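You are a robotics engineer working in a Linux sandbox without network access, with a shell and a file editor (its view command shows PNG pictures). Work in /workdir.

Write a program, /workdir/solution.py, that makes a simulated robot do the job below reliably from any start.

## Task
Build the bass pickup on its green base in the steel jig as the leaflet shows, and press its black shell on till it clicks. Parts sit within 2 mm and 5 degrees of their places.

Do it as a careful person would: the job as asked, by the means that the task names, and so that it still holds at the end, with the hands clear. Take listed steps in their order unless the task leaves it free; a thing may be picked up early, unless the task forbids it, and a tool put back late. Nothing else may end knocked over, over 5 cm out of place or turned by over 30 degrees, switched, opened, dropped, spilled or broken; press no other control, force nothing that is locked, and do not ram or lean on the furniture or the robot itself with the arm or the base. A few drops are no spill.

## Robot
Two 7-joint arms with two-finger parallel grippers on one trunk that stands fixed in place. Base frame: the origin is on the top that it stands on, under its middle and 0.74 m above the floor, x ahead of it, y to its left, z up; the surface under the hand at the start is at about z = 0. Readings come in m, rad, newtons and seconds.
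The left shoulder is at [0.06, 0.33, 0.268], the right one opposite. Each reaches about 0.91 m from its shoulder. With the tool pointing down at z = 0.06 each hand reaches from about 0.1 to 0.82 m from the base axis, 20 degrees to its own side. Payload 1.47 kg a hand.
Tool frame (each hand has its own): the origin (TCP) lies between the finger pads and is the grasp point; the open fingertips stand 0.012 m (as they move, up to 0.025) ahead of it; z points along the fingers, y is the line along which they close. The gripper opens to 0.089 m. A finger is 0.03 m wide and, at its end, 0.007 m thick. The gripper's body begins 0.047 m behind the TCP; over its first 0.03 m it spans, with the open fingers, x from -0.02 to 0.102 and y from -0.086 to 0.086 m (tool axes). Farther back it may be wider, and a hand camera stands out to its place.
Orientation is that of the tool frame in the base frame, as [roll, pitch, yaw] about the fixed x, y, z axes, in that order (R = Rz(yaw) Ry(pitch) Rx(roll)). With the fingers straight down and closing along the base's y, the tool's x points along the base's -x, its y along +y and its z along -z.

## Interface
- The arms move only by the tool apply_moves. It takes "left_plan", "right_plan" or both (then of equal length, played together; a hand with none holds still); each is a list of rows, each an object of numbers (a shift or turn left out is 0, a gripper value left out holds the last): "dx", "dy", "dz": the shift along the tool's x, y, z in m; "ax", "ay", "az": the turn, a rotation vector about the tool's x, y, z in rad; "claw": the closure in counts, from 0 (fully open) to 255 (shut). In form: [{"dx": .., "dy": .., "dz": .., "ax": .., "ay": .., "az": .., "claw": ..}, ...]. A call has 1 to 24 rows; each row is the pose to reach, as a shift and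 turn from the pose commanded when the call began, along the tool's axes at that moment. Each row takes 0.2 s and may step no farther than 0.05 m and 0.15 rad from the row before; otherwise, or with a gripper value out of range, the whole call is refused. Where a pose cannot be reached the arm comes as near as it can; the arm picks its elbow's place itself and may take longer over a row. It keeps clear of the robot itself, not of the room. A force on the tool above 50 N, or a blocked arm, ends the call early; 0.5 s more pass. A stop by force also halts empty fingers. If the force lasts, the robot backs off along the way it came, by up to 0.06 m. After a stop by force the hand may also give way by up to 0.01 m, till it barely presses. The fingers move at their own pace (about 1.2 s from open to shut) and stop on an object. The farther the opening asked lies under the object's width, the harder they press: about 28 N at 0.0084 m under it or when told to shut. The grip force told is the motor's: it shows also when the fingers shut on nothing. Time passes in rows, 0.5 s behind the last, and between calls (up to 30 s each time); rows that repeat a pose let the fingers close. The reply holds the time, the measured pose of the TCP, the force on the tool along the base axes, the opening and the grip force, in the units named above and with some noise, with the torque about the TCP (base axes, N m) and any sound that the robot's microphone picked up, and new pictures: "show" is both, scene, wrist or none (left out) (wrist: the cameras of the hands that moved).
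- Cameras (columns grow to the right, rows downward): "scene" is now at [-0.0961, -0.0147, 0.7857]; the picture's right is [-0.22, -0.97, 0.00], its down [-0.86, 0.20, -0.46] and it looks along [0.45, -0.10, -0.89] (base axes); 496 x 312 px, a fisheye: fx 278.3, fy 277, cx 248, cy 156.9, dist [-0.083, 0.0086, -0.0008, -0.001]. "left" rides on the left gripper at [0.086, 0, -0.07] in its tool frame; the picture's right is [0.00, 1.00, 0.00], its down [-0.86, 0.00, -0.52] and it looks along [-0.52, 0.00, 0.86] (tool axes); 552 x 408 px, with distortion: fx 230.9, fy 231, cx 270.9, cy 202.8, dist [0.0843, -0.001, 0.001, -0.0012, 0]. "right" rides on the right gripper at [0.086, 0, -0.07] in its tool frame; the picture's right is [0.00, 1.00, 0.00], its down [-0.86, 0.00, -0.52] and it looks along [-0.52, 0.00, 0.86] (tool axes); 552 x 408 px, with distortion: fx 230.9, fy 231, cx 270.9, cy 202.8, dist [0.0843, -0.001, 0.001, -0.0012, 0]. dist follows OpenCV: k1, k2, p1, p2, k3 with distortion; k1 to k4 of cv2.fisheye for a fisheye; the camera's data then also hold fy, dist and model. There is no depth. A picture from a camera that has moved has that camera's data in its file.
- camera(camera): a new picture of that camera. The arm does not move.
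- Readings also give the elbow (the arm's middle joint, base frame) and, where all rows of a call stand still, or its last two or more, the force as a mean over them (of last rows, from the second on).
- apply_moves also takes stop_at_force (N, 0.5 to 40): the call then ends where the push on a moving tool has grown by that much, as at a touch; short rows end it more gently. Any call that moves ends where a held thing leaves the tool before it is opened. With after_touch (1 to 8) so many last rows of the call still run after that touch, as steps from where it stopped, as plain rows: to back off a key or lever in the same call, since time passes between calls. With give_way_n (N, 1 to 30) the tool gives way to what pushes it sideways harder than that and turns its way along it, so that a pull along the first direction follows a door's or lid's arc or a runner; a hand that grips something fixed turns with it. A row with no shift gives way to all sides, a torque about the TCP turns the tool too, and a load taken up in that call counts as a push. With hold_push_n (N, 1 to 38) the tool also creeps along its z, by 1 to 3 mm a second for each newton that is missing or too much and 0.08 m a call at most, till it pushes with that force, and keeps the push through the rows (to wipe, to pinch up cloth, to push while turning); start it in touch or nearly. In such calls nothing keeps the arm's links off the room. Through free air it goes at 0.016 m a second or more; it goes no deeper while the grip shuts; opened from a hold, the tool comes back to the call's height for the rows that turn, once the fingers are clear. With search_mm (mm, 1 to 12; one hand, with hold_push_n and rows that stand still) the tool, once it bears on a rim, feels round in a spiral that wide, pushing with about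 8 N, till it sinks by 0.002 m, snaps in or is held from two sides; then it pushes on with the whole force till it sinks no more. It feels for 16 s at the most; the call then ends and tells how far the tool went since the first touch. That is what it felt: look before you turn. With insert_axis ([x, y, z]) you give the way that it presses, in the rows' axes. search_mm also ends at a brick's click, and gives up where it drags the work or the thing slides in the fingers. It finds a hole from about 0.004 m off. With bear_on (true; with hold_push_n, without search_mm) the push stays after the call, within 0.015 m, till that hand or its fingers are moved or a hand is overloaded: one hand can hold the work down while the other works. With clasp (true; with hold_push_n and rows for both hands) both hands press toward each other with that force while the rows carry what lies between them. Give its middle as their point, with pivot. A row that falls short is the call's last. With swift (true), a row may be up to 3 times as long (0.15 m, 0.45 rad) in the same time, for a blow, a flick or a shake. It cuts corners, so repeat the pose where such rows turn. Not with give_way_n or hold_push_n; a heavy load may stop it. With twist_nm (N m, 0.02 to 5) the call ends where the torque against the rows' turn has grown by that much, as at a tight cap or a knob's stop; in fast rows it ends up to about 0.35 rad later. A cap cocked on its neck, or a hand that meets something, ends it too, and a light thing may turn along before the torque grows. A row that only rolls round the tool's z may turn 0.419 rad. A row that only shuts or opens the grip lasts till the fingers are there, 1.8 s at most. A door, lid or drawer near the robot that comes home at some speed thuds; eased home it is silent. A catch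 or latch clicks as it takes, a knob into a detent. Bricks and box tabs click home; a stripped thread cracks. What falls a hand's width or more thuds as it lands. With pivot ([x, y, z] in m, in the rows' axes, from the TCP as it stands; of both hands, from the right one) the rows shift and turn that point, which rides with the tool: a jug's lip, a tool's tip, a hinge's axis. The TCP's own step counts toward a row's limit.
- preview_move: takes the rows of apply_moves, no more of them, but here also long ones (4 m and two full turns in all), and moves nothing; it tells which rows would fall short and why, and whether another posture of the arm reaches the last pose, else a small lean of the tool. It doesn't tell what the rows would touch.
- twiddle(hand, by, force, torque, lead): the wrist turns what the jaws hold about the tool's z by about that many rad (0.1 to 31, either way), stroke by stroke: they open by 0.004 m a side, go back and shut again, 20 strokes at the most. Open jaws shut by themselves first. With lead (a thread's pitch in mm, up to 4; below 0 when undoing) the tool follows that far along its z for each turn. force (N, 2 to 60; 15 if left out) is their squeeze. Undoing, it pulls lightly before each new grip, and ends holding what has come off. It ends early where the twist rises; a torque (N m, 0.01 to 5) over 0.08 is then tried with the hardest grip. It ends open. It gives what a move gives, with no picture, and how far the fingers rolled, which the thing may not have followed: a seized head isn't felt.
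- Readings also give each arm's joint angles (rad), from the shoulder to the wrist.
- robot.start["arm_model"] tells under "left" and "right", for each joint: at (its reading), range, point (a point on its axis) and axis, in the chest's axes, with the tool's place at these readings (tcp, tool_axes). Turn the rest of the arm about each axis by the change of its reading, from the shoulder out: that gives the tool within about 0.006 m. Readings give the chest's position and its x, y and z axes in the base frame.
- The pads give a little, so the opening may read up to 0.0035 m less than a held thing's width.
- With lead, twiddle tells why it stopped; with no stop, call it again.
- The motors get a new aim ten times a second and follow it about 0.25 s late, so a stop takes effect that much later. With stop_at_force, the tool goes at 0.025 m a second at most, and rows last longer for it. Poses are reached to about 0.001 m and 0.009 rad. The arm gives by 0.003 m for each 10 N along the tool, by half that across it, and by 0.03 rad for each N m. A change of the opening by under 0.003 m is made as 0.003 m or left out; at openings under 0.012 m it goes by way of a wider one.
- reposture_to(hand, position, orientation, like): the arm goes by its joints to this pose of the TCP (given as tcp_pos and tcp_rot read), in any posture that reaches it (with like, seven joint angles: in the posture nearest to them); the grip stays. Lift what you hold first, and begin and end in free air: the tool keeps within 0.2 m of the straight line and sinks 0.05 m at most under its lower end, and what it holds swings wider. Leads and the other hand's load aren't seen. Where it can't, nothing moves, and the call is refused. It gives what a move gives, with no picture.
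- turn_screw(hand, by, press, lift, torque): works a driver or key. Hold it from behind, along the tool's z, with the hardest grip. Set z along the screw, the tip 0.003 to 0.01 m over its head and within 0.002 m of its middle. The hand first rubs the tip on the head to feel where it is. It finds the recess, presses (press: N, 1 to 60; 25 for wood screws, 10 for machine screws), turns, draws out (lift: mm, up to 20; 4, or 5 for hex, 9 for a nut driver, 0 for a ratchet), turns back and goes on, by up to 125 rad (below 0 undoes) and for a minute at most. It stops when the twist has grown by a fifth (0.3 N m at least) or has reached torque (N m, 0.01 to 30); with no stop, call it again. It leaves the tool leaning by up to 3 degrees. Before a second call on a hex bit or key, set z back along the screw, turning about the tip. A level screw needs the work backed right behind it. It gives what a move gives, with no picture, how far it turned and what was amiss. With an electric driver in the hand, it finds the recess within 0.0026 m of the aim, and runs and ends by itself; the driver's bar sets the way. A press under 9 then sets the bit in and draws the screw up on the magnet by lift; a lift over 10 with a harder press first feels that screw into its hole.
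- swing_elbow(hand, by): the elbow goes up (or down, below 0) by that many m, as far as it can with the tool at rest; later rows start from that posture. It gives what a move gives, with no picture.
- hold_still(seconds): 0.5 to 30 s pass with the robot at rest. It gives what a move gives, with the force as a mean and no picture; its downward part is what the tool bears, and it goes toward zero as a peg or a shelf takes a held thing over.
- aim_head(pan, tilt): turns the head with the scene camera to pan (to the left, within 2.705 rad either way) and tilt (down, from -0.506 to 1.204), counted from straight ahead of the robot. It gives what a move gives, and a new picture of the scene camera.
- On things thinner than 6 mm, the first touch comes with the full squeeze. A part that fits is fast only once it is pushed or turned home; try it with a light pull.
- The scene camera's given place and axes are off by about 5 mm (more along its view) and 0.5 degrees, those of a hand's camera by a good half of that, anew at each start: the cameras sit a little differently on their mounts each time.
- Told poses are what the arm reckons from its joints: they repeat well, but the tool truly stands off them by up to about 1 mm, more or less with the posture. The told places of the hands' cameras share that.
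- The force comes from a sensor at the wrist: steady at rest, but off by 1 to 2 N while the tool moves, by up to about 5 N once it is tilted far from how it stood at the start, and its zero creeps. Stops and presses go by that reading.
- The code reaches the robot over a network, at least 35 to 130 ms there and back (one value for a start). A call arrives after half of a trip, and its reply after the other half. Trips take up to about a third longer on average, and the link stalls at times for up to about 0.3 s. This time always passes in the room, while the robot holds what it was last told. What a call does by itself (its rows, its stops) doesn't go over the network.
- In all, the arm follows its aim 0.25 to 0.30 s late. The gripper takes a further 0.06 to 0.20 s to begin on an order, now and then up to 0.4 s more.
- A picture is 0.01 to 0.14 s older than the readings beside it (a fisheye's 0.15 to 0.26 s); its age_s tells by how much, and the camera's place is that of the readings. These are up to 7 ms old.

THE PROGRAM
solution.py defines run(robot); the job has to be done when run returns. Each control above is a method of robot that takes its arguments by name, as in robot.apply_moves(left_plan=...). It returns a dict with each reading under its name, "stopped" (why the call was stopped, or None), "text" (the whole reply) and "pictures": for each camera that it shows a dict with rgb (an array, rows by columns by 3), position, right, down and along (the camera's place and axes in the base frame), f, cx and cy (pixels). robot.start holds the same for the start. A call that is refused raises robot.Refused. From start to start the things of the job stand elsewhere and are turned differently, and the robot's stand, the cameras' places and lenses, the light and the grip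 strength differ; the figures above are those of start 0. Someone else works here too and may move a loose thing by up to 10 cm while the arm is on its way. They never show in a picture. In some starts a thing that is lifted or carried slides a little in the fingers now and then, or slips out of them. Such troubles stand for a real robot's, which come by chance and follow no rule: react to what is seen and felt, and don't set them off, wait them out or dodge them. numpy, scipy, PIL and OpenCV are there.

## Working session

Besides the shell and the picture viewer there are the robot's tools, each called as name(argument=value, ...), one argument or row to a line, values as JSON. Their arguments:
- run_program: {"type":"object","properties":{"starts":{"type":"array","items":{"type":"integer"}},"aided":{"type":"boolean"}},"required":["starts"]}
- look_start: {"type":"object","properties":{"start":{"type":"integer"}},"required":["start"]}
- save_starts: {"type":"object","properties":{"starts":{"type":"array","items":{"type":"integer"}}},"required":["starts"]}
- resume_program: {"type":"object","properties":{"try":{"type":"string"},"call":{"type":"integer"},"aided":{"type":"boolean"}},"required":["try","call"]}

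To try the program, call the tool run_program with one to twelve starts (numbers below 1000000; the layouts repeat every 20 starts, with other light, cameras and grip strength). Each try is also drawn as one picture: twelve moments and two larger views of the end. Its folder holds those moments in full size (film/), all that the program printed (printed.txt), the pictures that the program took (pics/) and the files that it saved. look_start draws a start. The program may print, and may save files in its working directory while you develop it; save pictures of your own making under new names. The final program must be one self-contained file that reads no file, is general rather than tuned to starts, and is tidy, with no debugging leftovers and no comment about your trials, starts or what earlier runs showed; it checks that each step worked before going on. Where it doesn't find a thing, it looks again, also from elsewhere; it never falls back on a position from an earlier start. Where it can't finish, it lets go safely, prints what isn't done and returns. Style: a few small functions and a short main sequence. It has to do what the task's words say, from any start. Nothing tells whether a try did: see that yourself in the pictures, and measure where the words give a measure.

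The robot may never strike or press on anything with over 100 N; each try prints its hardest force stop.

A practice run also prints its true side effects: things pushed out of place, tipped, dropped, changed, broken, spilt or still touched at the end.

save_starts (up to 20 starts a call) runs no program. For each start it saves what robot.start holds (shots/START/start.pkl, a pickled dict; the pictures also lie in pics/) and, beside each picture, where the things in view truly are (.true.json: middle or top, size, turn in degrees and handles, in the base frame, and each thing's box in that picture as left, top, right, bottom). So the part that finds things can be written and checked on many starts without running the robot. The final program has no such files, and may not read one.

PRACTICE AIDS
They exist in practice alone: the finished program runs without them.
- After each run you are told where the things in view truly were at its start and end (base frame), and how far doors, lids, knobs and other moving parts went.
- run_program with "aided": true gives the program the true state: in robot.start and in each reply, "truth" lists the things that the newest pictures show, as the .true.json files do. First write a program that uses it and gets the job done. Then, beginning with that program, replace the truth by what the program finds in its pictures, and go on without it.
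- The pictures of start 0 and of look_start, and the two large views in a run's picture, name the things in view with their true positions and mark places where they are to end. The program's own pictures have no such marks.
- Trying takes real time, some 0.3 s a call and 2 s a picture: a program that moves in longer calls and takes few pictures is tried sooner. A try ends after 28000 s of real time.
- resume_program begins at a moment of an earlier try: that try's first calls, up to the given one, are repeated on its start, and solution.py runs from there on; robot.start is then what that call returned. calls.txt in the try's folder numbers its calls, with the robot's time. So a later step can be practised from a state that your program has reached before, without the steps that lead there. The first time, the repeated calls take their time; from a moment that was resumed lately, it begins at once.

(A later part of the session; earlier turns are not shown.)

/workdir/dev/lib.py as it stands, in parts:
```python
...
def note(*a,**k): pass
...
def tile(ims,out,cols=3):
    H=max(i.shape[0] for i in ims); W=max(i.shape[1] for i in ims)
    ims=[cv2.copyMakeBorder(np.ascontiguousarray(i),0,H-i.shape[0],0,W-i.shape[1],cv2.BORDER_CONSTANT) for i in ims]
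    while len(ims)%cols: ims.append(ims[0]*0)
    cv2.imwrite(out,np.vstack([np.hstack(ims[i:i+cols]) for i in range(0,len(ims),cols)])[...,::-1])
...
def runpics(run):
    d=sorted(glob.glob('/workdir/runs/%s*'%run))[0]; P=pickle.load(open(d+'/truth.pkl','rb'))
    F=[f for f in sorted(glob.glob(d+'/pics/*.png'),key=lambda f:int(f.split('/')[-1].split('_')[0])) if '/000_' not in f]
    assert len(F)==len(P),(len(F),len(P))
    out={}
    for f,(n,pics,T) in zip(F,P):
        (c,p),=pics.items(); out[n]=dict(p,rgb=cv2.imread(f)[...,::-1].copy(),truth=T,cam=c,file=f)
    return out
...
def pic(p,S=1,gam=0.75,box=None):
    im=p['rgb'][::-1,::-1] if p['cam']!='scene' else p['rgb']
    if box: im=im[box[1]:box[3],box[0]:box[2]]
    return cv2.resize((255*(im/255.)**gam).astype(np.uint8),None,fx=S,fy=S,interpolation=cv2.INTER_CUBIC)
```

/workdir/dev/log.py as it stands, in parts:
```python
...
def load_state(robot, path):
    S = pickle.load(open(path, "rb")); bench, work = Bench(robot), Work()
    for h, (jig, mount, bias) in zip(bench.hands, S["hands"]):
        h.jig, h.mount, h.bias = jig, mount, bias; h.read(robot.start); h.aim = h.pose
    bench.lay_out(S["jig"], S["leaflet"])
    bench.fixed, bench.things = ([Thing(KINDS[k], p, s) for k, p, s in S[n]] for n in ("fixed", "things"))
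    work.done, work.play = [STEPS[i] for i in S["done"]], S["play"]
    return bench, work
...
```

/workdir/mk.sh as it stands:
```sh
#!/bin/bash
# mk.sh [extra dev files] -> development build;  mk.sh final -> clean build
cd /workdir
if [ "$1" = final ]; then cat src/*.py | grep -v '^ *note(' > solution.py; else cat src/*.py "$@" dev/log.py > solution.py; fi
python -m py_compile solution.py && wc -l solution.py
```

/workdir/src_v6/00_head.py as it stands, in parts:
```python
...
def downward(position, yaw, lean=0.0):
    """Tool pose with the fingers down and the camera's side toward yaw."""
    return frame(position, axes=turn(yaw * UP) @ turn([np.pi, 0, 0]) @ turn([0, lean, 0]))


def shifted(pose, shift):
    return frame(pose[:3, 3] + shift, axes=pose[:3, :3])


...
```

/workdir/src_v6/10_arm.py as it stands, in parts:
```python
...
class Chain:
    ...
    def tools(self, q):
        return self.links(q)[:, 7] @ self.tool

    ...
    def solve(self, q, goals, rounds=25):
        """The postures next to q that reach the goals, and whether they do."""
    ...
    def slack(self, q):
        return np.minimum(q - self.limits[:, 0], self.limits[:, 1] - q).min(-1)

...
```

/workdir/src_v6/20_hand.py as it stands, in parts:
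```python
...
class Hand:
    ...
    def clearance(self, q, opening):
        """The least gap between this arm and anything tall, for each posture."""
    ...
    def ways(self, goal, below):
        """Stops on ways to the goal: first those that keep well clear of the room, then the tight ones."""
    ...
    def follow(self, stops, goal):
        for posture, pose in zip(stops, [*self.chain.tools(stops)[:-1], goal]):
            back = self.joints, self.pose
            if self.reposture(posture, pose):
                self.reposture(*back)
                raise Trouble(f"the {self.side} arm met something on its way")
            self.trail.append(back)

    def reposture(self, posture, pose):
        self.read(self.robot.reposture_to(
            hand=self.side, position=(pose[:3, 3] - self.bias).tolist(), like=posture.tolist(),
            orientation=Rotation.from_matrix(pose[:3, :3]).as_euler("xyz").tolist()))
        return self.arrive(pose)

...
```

run_program(
  starts=[100,101,102,103,104,105,106,107,108,109,110,111],
  aided=true,
)

```text
start 100: the program ran to its end; ended at 2782 s after 1501 calls; force stops 0; side effects: none; picture: runs/055_start100/film.png
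truly, at the start (base frame, m): ferrite bar middle [0.239, 0.249, 0.018], turned -79.0 degrees; keeper bar middle [0.293, 0.259, 0.018], turned -79.0 degrees; keeper bar middle [0.347, 0.269, 0.018], turned -79.0 degrees; pickup coil middle [0.263, -0.086, 0.006], turned 97.0 degrees; pickup coil middle [0.223, -0.245, 0.006], turned 47.0 degrees; pole piece middle [0.361, -0.079, 0.008], turned -6.0 degrees; pole piece middle [0.358, -0.017, 0.008], turned 5.0 degrees; pole piece middle [0.305, 0.14, 0.008], turned 63.0 degrees; pole piece middle [0.387, -0.017, 0.008], turned 164.0 degrees; pole piece middle [0.202, -0.085, 0.008], turned 21.0 degrees; pole piece middle [0.343, -0.327, 0.008], turned 2.0 degrees; pickup shell middle [0.374, 0.057, 0.011], turned 108.0 degrees; leaflet middle [0.571, -0.02, 0.133], turned -93.0 degrees; ribbed board middle [0.293, 0.259, 0.007], turned -79.0 degrees; pickup base middle [0.241, 0.04, 0.023], turned -90.0 degrees; pole stand middle [0.366, -0.16, 0.006], turned -90.0 degrees
truly, at the end (base frame, m): pickup coil middle [0.254, 0.04, 0.028], turned 90.0 degrees; pickup coil middle [0.229, 0.04, 0.028], turned 90.0 degrees; pole piece middle [0.254, 0.069, 0.03], turned -73.0 degrees; pole piece middle [0.23, 0.05, 0.03], turned -14.0 degrees; pole piece middle [0.254, 0.012, 0.03], turned 179.0 degrees; pole piece middle [0.23, 0.031, 0.03], turned -168.0 degrees; pole piece middle [0.254, 0.05, 0.03], turned -23.0 degrees; pole piece middle [0.254, 0.031, 0.03], turned -2.0 degrees; pole piece middle [0.23, 0.069, 0.03], turned 99.0 degrees; pole piece middle [0.229, 0.012, 0.03], turned 135.0 degrees; pickup shell middle [0.241, 0.04, 0.026], turned -90.0 degrees; scrap tray middle [0.316, 0.46, 0.014], turned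 -90.0 degrees; rusty plate middle [0.316, 0.85, 0.019], turned 0.0 degrees; pole stand middle [0.366, -0.16, 0.006], turned -90.0 degrees; leaflet middle [0.59, 0.66, 0.133], turned -90.0 degrees
dropped on purpose
dropped on purpose
the keeper bar does not come to lie straight
the keeper bar is no longer under the hand
dropped on purpose
the fingers missed the ferrite bar
dropped on purpose
the coil is not in the fingers
dropped on purpose
dropped on purpose
dropped on purpose
the fingers met something beside the lying pole piece
dropped on purpose
the fingers missed the pole piece
the fingers met something beside the lying pole piece
the lying pole piece is no longer at [0.287 0.018 0.   ]
the lying pole piece is not in the fingers
the pole piece does not come to lie straight
dropped on purpose
calls 1501 pics 383 cpu 502

start 101: the program ran to its end; ended at 1253 s after 777 calls; force stops 1, the hardest at 50 N; side effects: none; picture: runs/055_start101/film.png
truly, at the start (base frame, m): ferrite bar middle [0.303, 0.236, 0.018], turned -81.0 degrees; keeper bar middle [0.358, 0.244, 0.018], turned -81.0 degrees; keeper bar middle [0.412, 0.253, 0.018], turned -81.0 degrees; pickup coil middle [0.229, -0.044, 0.006], turned 31.0 degrees; pickup coil middle [0.396, 0.043, 0.006], turned -161.0 degrees; pole piece middle [0.485, 0.234, 0.008], turned -81.0 degrees; pole piece middle [0.346, -0.244, 0.008], turned 178.0 degrees; pole piece middle [0.498, -0.161, 0.008], turned 75.0 degrees; pole piece middle [0.377, 0.163, 0.008], turned 97.0 degrees; pole piece middle [0.481, 0.044, 0.008], turned 130.0 degrees; pole piece middle [0.342, -0.019, 0.008], turned 160.0 degrees; pole piece middle [0.398, 0.108, 0.008], turned 168.0 degrees; pickup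 shell middle [0.106, 0.156, 0.011], turned 102.0 degrees; ribbed board middle [0.358, 0.244, 0.007], turned -81.0 degrees; pole stand middle [0.416, -0.11, 0.006], turned -90.0 degrees; scrap tray middle [0.366, 0.51, 0.014], turned -90.0 degrees
truly, at the end (base frame, m): pickup shell middle [0.291, 0.091, 0.026], turned -89.0 degrees; dome knob middle [0.366, 0.658, 0.053], turned -90.0 degrees; chrome plate middle [0.366, 0.71, 0.035], turned -90.0 degrees; scrap tray middle [0.366, 0.51, 0.014], turned -90.0 degrees; pole stand middle [0.416, -0.11, 0.006], turned -90.0 degrees; rusty plate middle [0.366, 0.9, 0.019], turned 0.0 degrees
dropped on purpose
dropped on purpose
dropped on purpose
dropped on purpose
dropped on purpose
dropped on purpose
dropped on purpose
dropped on purpose
dropped on purpose
calls 773 pics 205 cpu 136

start 102: the program ran to its end; ended at 1614 s after 942 calls; force stops 0; side effects: none; picture: runs/055_start102/film.png
truly, at the start (base frame, m): ferrite bar middle [0.301, 0.276, 0.018], turned -111.0 degrees; keeper bar middle [0.353, 0.256, 0.018], turned -111.0 degrees; keeper bar middle [0.404, 0.237, 0.018], turned -111.0 degrees; pickup coil middle [0.402, -0.282, 0.006], turned 146.0 degrees; pickup coil middle [0.305, -0.161, 0.006], turned 83.0 degrees; pole piece middle [0.372, -0.005, 0.008], turned -86.0 degrees; pole piece middle [0.371, 0.089, 0.008], turned 116.0 degrees; pole piece middle [0.541, -0.275, 0.008], turned -100.0 degrees; pole piece middle [0.263, -0.301, 0.008], turned -121.0 degrees; pole piece middle [0.435, 0.034, 0.008], turned 102.0 degrees; pole piece middle [0.442, 0.084, 0.008], turned -28.0 degrees; pole piece middle [0.32, -0.083, 0.008], turned 132.0 degrees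; pickup shell middle [0.164, 0.071, 0.011], turned 38.0 degrees; pole stand middle [0.416, -0.16, 0.006], turned -90.0 degrees; pickup base middle [0.291, 0.04, 0.023], turned -90.0 degrees; leaflet middle [0.605, 0.015, 0.133], turned -92.0 degrees
truly, at the end (base frame, m): pickup coil middle [0.303, 0.041, 0.028], turned -90.0 degrees; pickup coil middle [0.279, 0.041, 0.028], turned 90.0 degrees; pole piece middle [0.303, 0.05, 0.03], turned 91.0 degrees; pole piece middle [0.279, 0.031, 0.03], turned -130.0 degrees; pole piece middle [0.279, 0.069, 0.03], turned 99.0 degrees; pole piece middle [0.279, 0.05, 0.03], turned -45.0 degrees; pole piece middle [0.303, 0.032, 0.03], turned -151.0 degrees; pole piece middle [0.303, 0.069, 0.03], turned -133.0 degrees; pickup shell middle [0.291, 0.041, 0.026], turned -90.0 degrees; scrap tray middle [0.366, 0.46, 0.014], turned -90.0 degrees; pole stand middle [0.416, -0.16, 0.006], turned -90.0 degrees; rusty plate middle [0.366, 0.85, 0.019], turned 0.0 degrees
dropped on purpose
the fingers missed the ferrite bar
the fingers missed the ferrite bar
dropped on purpose
the fingers missed the coil
dropped on purpose
dropped on purpose
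dropped on purpose
the pole piece is no longer at [0.436 0.035 0.   ]
dropped on purpose
dropped on purpose
calls 942 pics 257 cpu 154

start 103: the program ran to its end; ended at 1401 s after 797 calls; force stops 0; side effects: none; picture: runs/055_start103/film.png
truly, at the start (base frame, m): ferrite bar middle [0.195, 0.208, 0.018], turned -112.0 degrees; keeper bar middle [0.247, 0.187, 0.018], turned -112.0 degrees; keeper bar middle [0.298, 0.167, 0.018], turned -112.0 degrees; pickup coil middle [0.096, -0.152, 0.006], turned -82.0 degrees; pickup coil middle [0.342, 0.04, 0.006], turned -132.0 degrees; pole piece middle [0.269, -0.205, 0.008], turned 137.0 degrees; pole piece middle [0.34, -0.107, 0.008], turned 85.0 degrees; pole piece middle [0.334, -0.056, 0.008], turned -114.0 degrees; pole piece middle [0.252, -0.121, 0.008], turned -153.0 degrees; pole piece middle [0.527, -0.186, 0.008], turned -15.0 degrees; pole piece middle [0.434, -0.223, 0.008], turned -159.0 degrees; pole piece middle [0.435, -0.356, 0.008], turned 177.0 degrees; pole piece middle [0.531, -0.258, 0.008], turned -1.0 degrees; pickup shell middle [0.259, -0.294, 0.011], turned -108.0 degrees; leaflet middle [0.563, 0.056, 0.133], turned -95.0 degrees; pole stand middle [0.366, -0.21, 0.006], turned -90.0 degrees
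truly, at the end (base frame, m): pickup shell middle [0.241, -0.01, 0.026], turned -89.0 degrees; dome knob middle [0.316, 0.558, 0.053], turned -90.0 degrees; chrome plate middle [0.316, 0.61, 0.035], turned -90.0 degrees; rusty plate middle [0.316, 0.8, 0.019], turned 0.0 degrees; scrap tray middle [0.316, 0.41, 0.014], turned -90.0 degrees; plate rest middle [0.316, 0.8, 0.009], turned -90.0 degrees; pole stand middle [0.366, -0.21, 0.006], turned -90.0 degrees; leaflet middle [0.59, 0.61, 0.133], turned -90.0 degrees
dropped on purpose
dropped on purpose
the ferrite bar is not in the fingers
the ferrite bar on its edge is no longer under the hand
dropped on purpose
dropped on purpose
dropped on purpose
calls 797 pics 211 cpu 169

start 104: the program ran to its end; ended at 1262 s after 734 calls; force stops 0; side effects: none; picture: runs/055_start104/film.png
truly, at the start (base frame, m): ferrite bar middle [0.274, 0.149, 0.018], turned -108.0 degrees; keeper bar middle [0.327, 0.132, 0.018], turned -108.0 degrees; keeper bar middle [0.379, 0.116, 0.018], turned -108.0 degrees; pickup coil middle [0.234, -0.168, 0.006], turned -4.0 degrees; pickup coil middle [0.132, 0.004, 0.006], turned -76.0 degrees; pole piece middle [0.466, -0.355, 0.008], turned 15.0 degrees; pole piece middle [0.459, -0.452, 0.008], turned -163.0 degrees; pole piece middle [0.336, -0.158, 0.008], turned 41.0 degrees; pole piece middle [0.419, 0.027, 0.008], turned 178.0 degrees; pole piece middle [0.317, -0.214, 0.008], turned -159.0 degrees; pickup shell middle [0.385, -0.061, 0.011], turned -91.0 degrees; leaflet middle [0.623, -0.068, 0.133], turned -89.0 degrees; ribbed board middle [0.327, 0.132, 0.007], turned -108.0 degrees; pickup base middle [0.291, -0.06, 0.023],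 turned -90.0 degrees; pole stand middle [0.416, -0.26, 0.006], turned -90.0 degrees; scrap tray middle [0.366, 0.36, 0.014], turned -90.0 degrees
truly, at the end (base frame, m): pickup shell middle [0.291, -0.059, 0.026], turned -90.0 degrees; chrome plate middle [0.366, 0.56, 0.035], turned -90.0 degrees; rusty plate middle [0.366, 0.75, 0.019], turned 0.0 degrees; pole stand middle [0.416, -0.26, 0.006], turned -90.0 degrees; plate rest middle [0.366, 0.75, 0.009], turned -90.0 degrees; scrap tray middle [0.366, 0.36, 0.014], turned -90.0 degrees; leaflet middle [0.623, -0.068, 0.133], turned -89.0 degrees
dropped on purpose
dropped on purpose
dropped on purpose
the coil is no longer at [ 0.235 -0.168  0.   ]
dropped on purpose
dropped on purpose
dropped on purpose
calls 734 pics 190 cpu 133

start 105: the program ran to its end; ended at 1431 s after 819 calls; force stops 0; side effects: none; picture: runs/055_start105/film.png
truly, at the start (base frame, m): ferrite bar middle [0.176, 0.283, 0.018], turned -119.0 degrees; keeper bar middle [0.224, 0.256, 0.018], turned -119.0 degrees; keeper bar middle [0.272, 0.229, 0.018], turned -119.0 degrees; pickup coil middle [0.102, -0.046, 0.006], turned 59.0 degrees; pickup coil middle [0.249, -0.177, 0.006], turned 15.0 degrees; pole piece middle [0.253, -0.1, 0.008], turned -173.0 degrees; pole piece middle [0.338, -0.019, 0.008], turned -127.0 degrees; pole piece middle [0.346, -0.266, 0.008], turned 49.0 degrees; pickup shell middle [0.385, 0.076, 0.011], turned 136.0 degrees; leaflet middle [0.567, 0.012, 0.133], turned -89.0 degrees; scrap tray middle [0.316, 0.46, 0.014], turned -90.0 degrees; pole stand middle [0.366, -0.16, 0.006], turned -90.0 degrees; dome knob middle [0.316, 0.608, 0.053], turned -90.0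 degrees; pickup base middle [0.241, 0.04, 0.023], turned -90.0 degrees; knurled nut middle [0.316, 0.608, 0.039], turned -90.0 degrees; ribbed board middle [0.224, 0.256, 0.007], turned -119.0 degrees
truly, at the end (base frame, m): pickup shell middle [0.241, 0.04, 0.026], turned -90.0 degrees; dome knob middle [0.316, 0.608, 0.053], turned -90.0 degrees; chrome plate middle [0.316, 0.66, 0.035], turned -90.0 degrees; scrap tray middle [0.316, 0.46, 0.014], turned -90.0 degrees; rusty plate middle [0.316, 0.85, 0.019], turned 0.0 degrees; plate rest middle [0.316, 0.85, 0.009], turned -90.0 degrees; pole stand middle [0.366, -0.16, 0.006], turned -90.0 degrees; leaflet middle [0.589, 0.66, 0.133], turned -90.0 degrees
dropped on purpose
dropped on purpose
the coil is no longer under the hand
dropped on purpose
dropped on purpose
dropped on purpose
dropped on purpose
calls 808 pics 216 cpu 175

start 106: the program ran to its end; ended at 347 s after 218 calls; force stops 0; side effects: none; picture: runs/055_start106/film.png
truly, at the start (base frame, m): ferrite bar middle [0.309, 0.161, 0.018], turned -78.0 degrees; keeper bar middle [0.363, 0.173, 0.018], turned -78.0 degrees; keeper bar middle [0.417, 0.184, 0.018], turned -78.0 degrees; pickup coil middle [0.279, -0.215, 0.006], turned 77.0 degrees; pickup coil middle [0.189, -0.084, 0.006], turned -122.0 degrees; pole piece middle [0.305, -0.316, 0.008], turned -75.0 degrees; pole piece middle [0.357, -0.117, 0.008], turned -50.0 degrees; pole piece middle [0.364, -0.027, 0.008], turned 24.0 degrees; pole piece middle [0.467, -0.331, 0.008], turned -110.0 degrees; pickup shell middle [0.421, -0.006, 0.011], turned 103.0 degrees; leaflet middle [0.599, -0.053, 0.133], turned -96.0 degrees; pickup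 base middle [0.291, -0.01, 0.023], turned -90.0 degrees; ribbed board middle [0.363, 0.173, 0.007], turned -78.0 degrees; pole stand middle [0.416, -0.21, 0.006], turned -90.0 degrees
truly, at the end (base frame, m): keeper bar middle [0.279, -0.009, 0.019], turned 90.0 degrees; keeper bar middle [0.16, 0.066, 0.004], turned -145.0 degrees; pickup coil middle [0.279, -0.215, 0.006], turned 77.0 degrees; pickup coil middle [0.189, -0.084, 0.006], turned -122.0 degrees; pole piece middle [0.233, 0.103, 0.008], turned 109.0 degrees; pole piece middle [0.213, -0.156, 0.008], turned 0.0 degrees; pole piece middle [0.305, -0.316, 0.008], turned -75.0 degrees; pole piece middle [0.165, -0.184, 0.008], turned 78.0 degrees; pole piece middle [0.467, -0.331, 0.008], turned -110.0 degrees; pickup shell middle [0.421, -0.006, 0.011], turned 103.0 degrees; pickup base middle [0.291, -0.01, 0.023], turned -90.0 degrees; ribbed board middle [0.363, 0.173, 0.007], turned -78.0 degrees; pole stand middle [0.416, -0.21, 0.006], turned -90.0 degrees; scrap tray middle [0.366, 0.41, 0.014], turned -90.0 degrees; leaflet middle [0.599, -0.053, 0.133], turned -96.0 degrees
dropped on purpose
the keeper bar is not in the fingers
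the keeper bar is not in the fingers
the left hand has no free way to [0.2 0.6 0.3]; not done: keeper bar, ferrite bar, coil, coil, pole piece, pole piece, pole piece, pole piece, pole piece, pole piece, pole piece, pole piece, shell, pressing the shell home
calls 202 pics 58 cpu 42

start 107: the program ran to its end; ended at 1961 s after 1253 calls; force stops 1, the hardest at 50 N; side effects: none; picture: runs/055_start107/film.png
truly, at the start (base frame, m): ferrite bar middle [0.262, 0.15, 0.018], turned -82.0 degrees; keeper bar middle [0.316, 0.158, 0.018], turned -82.0 degrees; keeper bar middle [0.371, 0.165, 0.018], turned -82.0 degrees; pickup coil middle [0.438, -0.078, 0.006], turned -7.0 degrees; pickup coil middle [0.413, 0.046, 0.006], turned 14.0 degrees; pole piece middle [0.482, -0.182, 0.008], turned -103.0 degrees; pole piece middle [0.484, 0.067, 0.008], turned 116.0 degrees; pole piece middle [0.238, -0.094, 0.008], turned 104.0 degrees; pole piece middle [0.367, -0.049, 0.008], turned -31.0 degrees; pole piece middle [0.322, -0.268, 0.008], turned -11.0 degrees; pickup shell middle [0.251, -0.174, 0.011], turned 42.0 degrees; leaflet middle [0.619, -0.031, 0.133], turned -88.0 degrees; ribbed board middle [0.316, 0.158, 0.007], turned -82.0 degrees; pole stand middle [0.416, -0.21, 0.006], turned -90.0 degrees; pickup base middle [0.291, -0.01, 0.023], turned -90.0 degrees; scrap tray middle [0.366, 0.41, 0.014], turned -90.0 degrees
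truly, at the end (base frame, m): pickup shell middle [0.291, -0.01, 0.026], turned 90.0 degrees; chrome plate middle [0.366, 0.61, 0.035], turned -90.0 degrees; rusty plate middle [0.366, 0.8, 0.019], turned 0.0 degrees; pole stand middle [0.416, -0.21, 0.006], turned -90.0 degrees; scrap tray middle [0.366, 0.41, 0.014], turned -90.0 degrees; plate rest middle [0.366, 0.8, 0.009], turned -90.0 degrees
dropped on purpose
the fingers missed the ferrite bar
dropped on purpose
the fingers missed the ferrite bar
the fingers missed the ferrite bar
the fingers missed the ferrite bar
the fingers missed the ferrite bar
the fingers missed the ferrite bar
the fingers missed the ferrite bar
the fingers missed the ferrite bar
the fingers missed the ferrite bar
the fingers missed the ferrite bar
the fingers missed the ferrite bar
dropped on purpose
dropped on purpose
dropped on purpose
the pole piece does not go in
dropped on purpose
dropped on purpose
calls 1245 pics 371 cpu 286

start 108: the program ran to its end; ended at 1107 s after 670 calls; force stops 0; side effects: none; picture: runs/055_start108/film.png
truly, at the start (base frame, m): ferrite bar middle [0.241, 0.278, 0.018], turned -117.0 degrees; keeper bar middle [0.29, 0.254, 0.018], turned -117.0 degrees; keeper bar middle [0.339, 0.229, 0.018], turned -117.0 degrees; pickup coil middle [0.136, -0.002, 0.006], turned -85.0 degrees; pickup coil middle [0.264, -0.21, 0.006], turned -165.0 degrees; pole piece middle [0.356, -0.092, 0.008], turned 33.0 degrees; pole piece middle [0.33, -0.126, 0.008], turned -52.0 degrees; pole piece middle [0.351, -0.243, 0.008], turned -10.0 degrees; pole piece middle [0.481, -0.172, 0.008], turned 105.0 degrees; pole piece middle [0.486, -0.247, 0.008], turned -95.0 degrees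; pickup shell middle [0.439, -0.007, 0.011], turned -30.0 degrees; leaflet middle [0.621, 0.103, 0.133], turned -87.0 degrees; pole stand middle [0.416, -0.16, 0.006], turned -90.0 degrees; ribbed board middle [0.29, 0.254, 0.007], turned -117.0 degrees; pickup base middle [0.291, 0.04, 0.023], turned -90.0 degrees; scrap tray middle [0.366, 0.46, 0.014], turned -90.0 degrees
truly, at the end (base frame, m): pickup shell middle [0.291, 0.04, 0.026], turned -90.0 degrees; dome knob middle [0.366, 0.608, 0.053], turned -90.0 degrees; chrome plate middle [0.366, 0.66, 0.035], turned -90.0 degrees; scrap tray middle [0.366, 0.46, 0.014], turned -90.0 degrees; pole stand middle [0.416, -0.16, 0.006], turned -90.0 degrees; rusty plate middle [0.366, 0.85, 0.019], turned 0.0 degrees; plate rest middle [0.366, 0.85, 0.009], turned -90.0 degrees
dropped on purpose
dropped on purpose
dropped on purpose
dropped on purpose
dropped on purpose
dropped on purpose
dropped on purpose
dropped on purpose
calls 670 pics 184 cpu 95

start 109: the program ran to its end; ended at 1984 s after 1135 calls; force stops 0; side effects: none; picture: runs/055_start109/film.png
truly, at the start (base frame, m): ferrite bar middle [0.219, 0.189, 0.018], turned -105.0 degrees; keeper bar middle [0.273, 0.175, 0.018], turned -105.0 degrees; keeper bar middle [0.326, 0.161, 0.018], turned -105.0 degrees; pickup coil middle [0.17, -0.053, 0.006], turned -24.0 degrees; pickup coil middle [0.418, -0.379, 0.006], turned -6.0 degrees; pole piece middle [0.403, 0.035, 0.008], turned -56.0 degrees; pole piece middle [0.297, -0.2, 0.008], turned -34.0 degrees; pole piece middle [0.427, -0.094, 0.008], turned 44.0 degrees; pole piece middle [0.415, -0.039, 0.008], turned -41.0 degrees; pole piece middle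 [0.537, -0.236, 0.008], turned 113.0 degrees; pole piece middle [0.337, -0.146, 0.008], turned 3.0 degrees; pole piece middle [0.385, -0.019, 0.008], turned -136.0 degrees; pole piece middle [0.366, 0.022, 0.008], turned 77.0 degrees; pickup shell middle [0.172, -0.235, 0.011], turned 34.0 degrees; pole stand middle [0.416, -0.26, 0.006], turned -90.0 degrees; leaflet middle [0.618, 0.014, 0.133], turned -92.0 degrees
truly, at the end (base frame, m): pickup coil middle [0.278, -0.06, 0.028], turned -90.0 degrees; pickup coil middle [0.303, -0.06, 0.028], turned -90.0 degrees; pickup shell middle [0.172, -0.235, 0.011], turned 34.0 degrees; chrome plate middle [0.366, 0.56, 0.035], turned -90.0 degrees; rusty plate middle [0.366, 0.75, 0.019], turned 0.0 degrees; pole stand middle [0.416, -0.26, 0.006], turned -90.0 degrees; scrap tray middle [0.366, 0.36, 0.014], turned -90.0 degrees
dropped on purpose
the keeper bar is not in the fingers
dropped on purpose
dropped on purpose
the ferrite bar is not in the fingers
dropped on purpose
the coil on its edge is not in the fingers
the coil on its edge is no longer at [0.16  0.04  0.004]
dropped on purpose
dropped on purpose
the pole piece could not be put down
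dropped on purpose
dropped on purpose
the pole piece is no longer at [ 0.337 -0.146  0.   ]
the pole piece is no longer at [ 0.172 -0.071  0.007]
the pole piece is no longer at [ 0.18  -0.078  0.007]
no pole piece was found within reach; not done: pole piece, shell, pressing the shell home
calls 1128 pics 296 cpu 466

start 110: the program ran to its end; ended at 2644 s after 1382 calls; force stops 0; side effects: none; picture: runs/055_start110/film.png
truly, at the start (base frame, m): ferrite bar middle [0.294, 0.215, 0.018], turned -73.0 degrees; keeper bar middle [0.346, 0.231, 0.018], turned -73.0 degrees; keeper bar middle [0.399, 0.247, 0.018], turned -73.0 degrees; pickup coil middle [0.409, 0.021, 0.006], turned 157.0 degrees; pickup coil middle [0.163, -0.08, 0.006], turned -91.0 degrees; pole piece middle [0.508, -0.222, 0.008], turned -161.0 degrees; pole piece middle [0.304, -0.07, 0.008], turned -103.0 degrees; pole piece middle [0.205, 0.151, 0.008], turned 88.0 degrees; pole piece middle [0.212, -0.101, 0.008], turned -138.0 degrees; pole piece middle [0.478, -0.211, 0.008], turned -74.0 degrees; pole piece middle [0.373, -0.043, 0.008], turned -18.0 degrees; pole piece middle [0.514, -0.177, 0.008], turned 29.0 degrees; pickup shell middle [0.163, 0.03, 0.011], turned 106.0 degrees; leaflet middle [0.601, 0.082, 0.133], turned -99.0 degrees; ribbed board middle [0.346, 0.231, 0.007], turned -73.0 degrees; pickup base middle [0.291, 0.04, 0.023], turned -90.0 degrees
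truly, at the end (base frame, m): pickup coil middle [0.296, 0.022, 0.03], turned -107.0 degrees; pickup coil middle [0.273, 0.029, 0.03], turned 73.0 degrees; pickup shell middle [0.162, -0.009, 0.011], turned -90.0 degrees; dome knob middle [0.366, 0.608, 0.053], turned -90.0 degrees; chrome plate middle [0.366, 0.66, 0.035], turned -90.0 degrees; scrap tray middle [0.366, 0.46, 0.014], turned -90.0 degrees; pole stand middle [0.416, -0.16, 0.006], turned -90.0 degrees; rusty plate middle [0.366, 0.85, 0.019], turned 0.0 degrees; plate rest middle [0.366, 0.85, 0.009], turned -90.0 degrees
dropped on purpose
dropped on purpose
dropped on purpose
dropped on purpose
dropped on purpose
dropped on purpose
dropped on purpose
dropped on purpose
the shell does not go in
the shell does not go in
the shell does not go in
the shell does not go in
the shell does not go in
the shell does not go in
the shell does not go in
the shell does not go in
the shell does not go in
the fingers missed the shell
the fingers missed the shell
the shell does not go in
the shell does not go in
the shell does not go in
the shell does not go in
the shell does not go in
the shell does not go in
the shell does not go in
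the shell does not go in
the shell could not be put in; not done: shell, pressing the shell home
calls 1374 pics 408 cpu 376

start 111: the program ran to its end; ended at 1468 s after 889 calls; force stops 0; side effects: none; picture: runs/055_start111/film.png
truly, at the start (base frame, m): ferrite bar middle [0.268, 0.154, 0.018], turned -100.0 degrees; keeper bar middle [0.322, 0.145, 0.018], turned -100.0 degrees; keeper bar middle [0.376, 0.135, 0.018], turned -100.0 degrees; pickup coil middle [0.169, -0.055, 0.006], turned -4.0 degrees; pickup coil middle [0.288, -0.202, 0.006], turned -68.0 degrees; pole piece middle [0.357, -0.031, 0.008], turned 138.0 degrees; pole piece middle [0.314, -0.34, 0.008], turned -114.0 degrees; pole piece middle [0.471, -0.032, 0.008], turned -162.0 degrees; pole piece middle [0.308, -0.28, 0.008], turned -143.0 degrees; pole piece middle [0.354, -0.186, 0.008], turned -36.0 degrees; pickup shell middle [0.385, 0.292, 0.011], turned 175.0 degrees; pickup base middle [0.291, -0.01, 0.023], turned -90.0 degrees; ribbed board middle [0.322, 0.145, 0.007], turned -100.0 degrees; leaflet middle [0.616, -0.068, 0.133], turned -88.0 degrees; pole stand middle [0.416, -0.21, 0.006], turned -90.0 degrees
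truly, at the end (base frame, m): pickup coil middle [0.279, -0.01, 0.028], turned 90.0 degrees; pickup coil middle [0.302, -0.01, 0.028], turned 90.0 degrees; pole piece middle [0.302, 0.0, 0.03], turned -137.0 degrees; pole piece middle [0.278, -0.038, 0.03], turned 105.0 degrees; pole piece middle [0.278, -0.019, 0.03], turned 73.0 degrees; pole piece middle [0.302, -0.038, 0.03], turned 103.0 degrees; pickup shell middle [0.291, -0.01, 0.026], turned -90.0 degrees; rusty plate middle [0.366, 0.8, 0.019], turned 0.0 degrees; pole stand middle [0.416, -0.21, 0.006], turned -90.0 degrees; scrap tray middle [0.366, 0.41, 0.014], turned -90.0 degrees; leaflet middle [0.616, -0.068, 0.133], turned -88.0 degrees
dropped on purpose
the keeper bar is no longer under the hand
dropped on purpose
dropped on purpose
dropped on purpose
dropped on purpose
dropped on purpose
dropped on purpose
calls 864 pics 229 cpu 171
```

```bash
cd /workdir/runs; tail -32 055_start106/log.txt | cut -c1-200 | uniq -c -f1; echo; grep -h -B3 -A2 "STOP" 055_start101/log.txt 055_start107/log.txt | cut -c1-260
```

```text
      1 148   lost [([0.279, -0.009, 0.019], 0.015, 90.0, 0), ([0.396, 0.15, 0.015], 0.001, -55.0, 19)]
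      1 157   shows 1 0.03 TRUE [-0.5 24.0 -0.0] yaw -1 tilt 0
      1 157   stray keeper bar <213.6 97.5 0.8|-0.0 2.4 105.3> -0.01 TRUE [-120.4 -35.0 9.1] yaw -15 tilt 0
      1 165 pick keeper bar left <397.9 146.7 7.0|0.0 0.0 126.0> 0.68 180.00 0 15.84 0
      1 170   fit <395.5 149.9 12.3|0.4 -18.4 124.7> 0.82 25 TRUE [-3.7 -0.6 -10.6] yaw 0 tilt 19
      1 170 pick keeper bar left <395.5 149.9 12.3|0.4 -18.4 124.7> 0.68 0.00 0 23.10 0
      1 175   fit <395.3 149.9 11.9|0.4 -18.3 124.7> 0.49 26 TRUE [-3.8 -0.7 -10.3] yaw 0 tilt 19
      1 178   down [0.1 -0.2 0.1] [0.7 -0.3 -0.3] False
      1 182   put <160.0 66.2 0.0|0.0 0.0 34.6> [0.3 -0.2 1.4] [0.4 -0.1 0.9] 9.20
      1 187 pick keeper bar left <161.0 65.7 0.0|0.0 0.0 36.0> 0.80 0.00 0 0.00 0
      1 192   fit <160.1 65.2 -0.8|-0.0 -0.0 34.9> 0.94 1 TRUE [0.3 0.7 0.8] yaw 0 tilt 0
      1 195   down [0.4 0.3 -0.2] [0.6 -0.2 -0.2] False
      1 197   opening 0.00 <160.2 65.5 77.8|-179.9 -0.1 35.0> stopped in row 6 (left hand): the held t
      1 197 !! the keeper bar is not in the fingers
      1 201   lost [([0.279, -0.009, 0.019], 0.015, 90.0, 0), ([0.16, 0.066, 0.004], 0.0, -145.0, 0)]
      8 201   REFUSED reposture_to it found no way there; nothing moved
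      1 201 !! the left hand has no free way to [0.2 0.6 0.3]; not done: keeper bar, ferrite bar, coil, coil, pole piece, pole piece, pole piece, pole piece, pole piece, pole piece, pole piece, pole piece, sh
      8 202   REFUSED reposture_to it found no way there; nothing moved

448   fit <311.3 -360.3 -0.0|-0.0 0.0 88.9> 0.45 1 TRUE [1.3 1.4 0.0] yaw 1 tilt 0
451   down [0.3 -0.0 0.2] [-0.2 -0.4 -0.3] False
452 !! the fingers missed the ferrite bar
453   STOP apply_moves right [313.2 -375.0 32.3] (-0.19 -0.26 0.01 3.00 0.01 0.39 1.41) stopped in row 1 (right hand): the force on the tool passed its limit at 50 N (the readings are from after the
457   lost [([0.312, -0.359, 0.004], 0.0, 89.0, 0)]
464   shows 2 0.07 TRUE [-349.7 -18.5 -13.9] yaw -1 tilt 0
```

```bash
cd /workdir; sed -n '195,220p' runs/055_start106/calls.txt | tr '\n' ';'; ls runs/055_start106; cat > dev/ex17.py <<'EOF'


def run(robot):
    import glob
    bench, work = load_state(robot, sorted(glob.glob("/workdir/runs/055_start106/state_*.pkl"), key=lambda f: int(f.split("_")[-1][:-4]))[-1])
    right, left = bench.hands
    for h in bench.hands: note(h.side, h.pose, h.joints * 100, h.opening * 1000, h.clearance(h.joints[None], h.opening) * 1000, h.chain.slack(h.joints))
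    goal = downward([0.2, 0.6, 0.3], -0.5)
    for stops in itertools.islice(left.ways(goal, None), 4):
        note("way", len(stops), stops[0] * 100, left.chain.tools(stops)[0])
    for shift in ([0, 0, .001], [0, 0, .05], [.03, 0, 0], [0, .04, 0]):
        pose = shifted(left.pose, np.array(shift)); q, ok = left.chain.solve(left.joints[None], pose)
        try:
            left.reposture(q[0], pose); note("ok", shift, left.pose, left.joints * 100)
        except robot.Refused: pass
        try:
            left.follow(next(left.ways(goal, None)), goal); note("parked"); break
        except robot.Refused: pass
EOF
./mk.sh dev/ex17.py
```

```text
195 338.5 s camera;196 339.7 s apply_moves;197 341.6 s apply_moves;198 342.8 s apply_moves;199 342.9 s camera;200 343.0 s camera;201 343.1 s camera;202 345.7 s apply_moves;calls.txt
film
film.png
log.txt
pics
printed.txt
solution.py
state_129.pkl
state_61.pkl
truth.pkl
1640 solution.py
```

resume_program(
  try="055_start106",
  call=201,
  aided=true,
)

```text
start 106: the program ran to its end; ended at 351 s after 5 calls; force stops 0; side effects: none; picture: runs/056_start106/film.png
truly, at the start (base frame, m): ferrite bar middle [0.309, 0.161, 0.018], turned -78.0 degrees; keeper bar middle [0.363, 0.173, 0.018], turned -78.0 degrees; keeper bar middle [0.417, 0.184, 0.018], turned -78.0 degrees; pickup coil middle [0.279, -0.215, 0.006], turned 77.0 degrees; pickup coil middle [0.189, -0.084, 0.006], turned -122.0 degrees; pole piece middle [0.305, -0.316, 0.008], turned -75.0 degrees; pole piece middle [0.357, -0.117, 0.008], turned -50.0 degrees; pole piece middle [0.364, -0.027, 0.008], turned 24.0 degrees; pole piece middle [0.467, -0.331, 0.008], turned -110.0 degrees; pickup shell middle [0.421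, -0.006, 0.011], turned 103.0 degrees; leaflet middle [0.599, -0.053, 0.133], turned -96.0 degrees; pickup base middle [0.291, -0.01, 0.023], turned -90.0 degrees; ribbed board middle [0.363, 0.173, 0.007], turned -78.0 degrees; pole stand middle [0.416, -0.21, 0.006], turned -90.0 degrees
truly, at the end (base frame, m): ferrite bar middle [0.309, 0.161, 0.018], turned -78.0 degrees; keeper bar middle [0.279, -0.009, 0.019], turned 90.0 degrees; keeper bar middle [0.16, 0.066, 0.004], turned -145.0 degrees; pickup coil middle [0.279, -0.215, 0.006], turned 77.0 degrees; pickup coil middle [0.189, -0.084, 0.006], turned -122.0 degrees; pole piece middle [0.213, -0.156, 0.008], turned 0.0 degrees; pole piece middle [0.305, -0.316, 0.008], turned -75.0 degrees; pole piece middle [0.357, -0.117, 0.008], turned -50.0 degrees; pole piece middle [0.364, -0.027, 0.008], turned 24.0 degrees; pole piece middle [0.165, -0.184, 0.008], turned 78.0 degrees; pole piece middle [0.467, -0.331, 0.008], turned -110.0 degrees; pickup shell middle [0.421, -0.006, 0.011], turned 103.0 degrees; rusty plate middle [0.366, 0.8, 0.019], turned 0.0 degrees; pole stand middle [0.416, -0.21, 0.006], turned -90.0 degrees; scrap tray middle [0.366, 0.41, 0.014], turned -90.0 degrees; leaflet middle [0.599, -0.053, 0.133], turned -96.0 degrees
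calls 4 pics 0 cpu 1
```

```bash
cd /workdir; cut -c1-220 runs/056_start106/log.txt; cd dev; python - <<'EOF'
from lib import *
P=runpics('055_start106'); tile([pic(P[n],1.5) for n in (199,201)],'/workdir/tmp/a.png',2)
EOF
```

```text
0 right <420.0 -360.3 360.1|179.9 0.0 68.8> [-6.6 -39.3 -1.6 204.9 -0.7 148.2 -127.9] 88.80 [134.5] 1.11
0 left <160.4 65.3 78.2|-179.9 -0.1 35.0> [119.4 -35.8 1.7 288.7 0.7 61.6 181.5] 11.80 [78.7] 0.27
0 way 2 [1.8 -153.2 -2.6 302.4 -2.7 165.1 7.0] <180.2 332.7 189.1|-179.9 0.1 3.1>
0 way 2 [1.8 -153.2 -2.6 302.4 -2.7 165.1 7.0] <180.2 332.7 189.1|-179.9 0.1 3.1>
0 way 2 [11.9 -154.4 -8.9 302.4 -9.3 165.9 14.7] <180.2 332.7 189.1|-179.8 -0.1 2.2>
0 way 2 [17.3 -155.8 -12.2 302.5 -12.9 166.7 18.9] <180.2 332.7 189.1|-179.7 -0.5 1.7>
1 ok (0 0 0.00) <160.2 65.3 79.2|-179.9 -0.1 35.0> [115.7 -36.1 5.9 288.5 3.3 62.0 179.8]
1   REFUSED reposture_to it found no way there; nothing moved
2 ok (0 0 0.05) <160.2 65.3 129.3|180.0 -0.1 35.0> [112.2 -52.0 9.3 282.4 5.9 83.6 177.5]
4 parked
```

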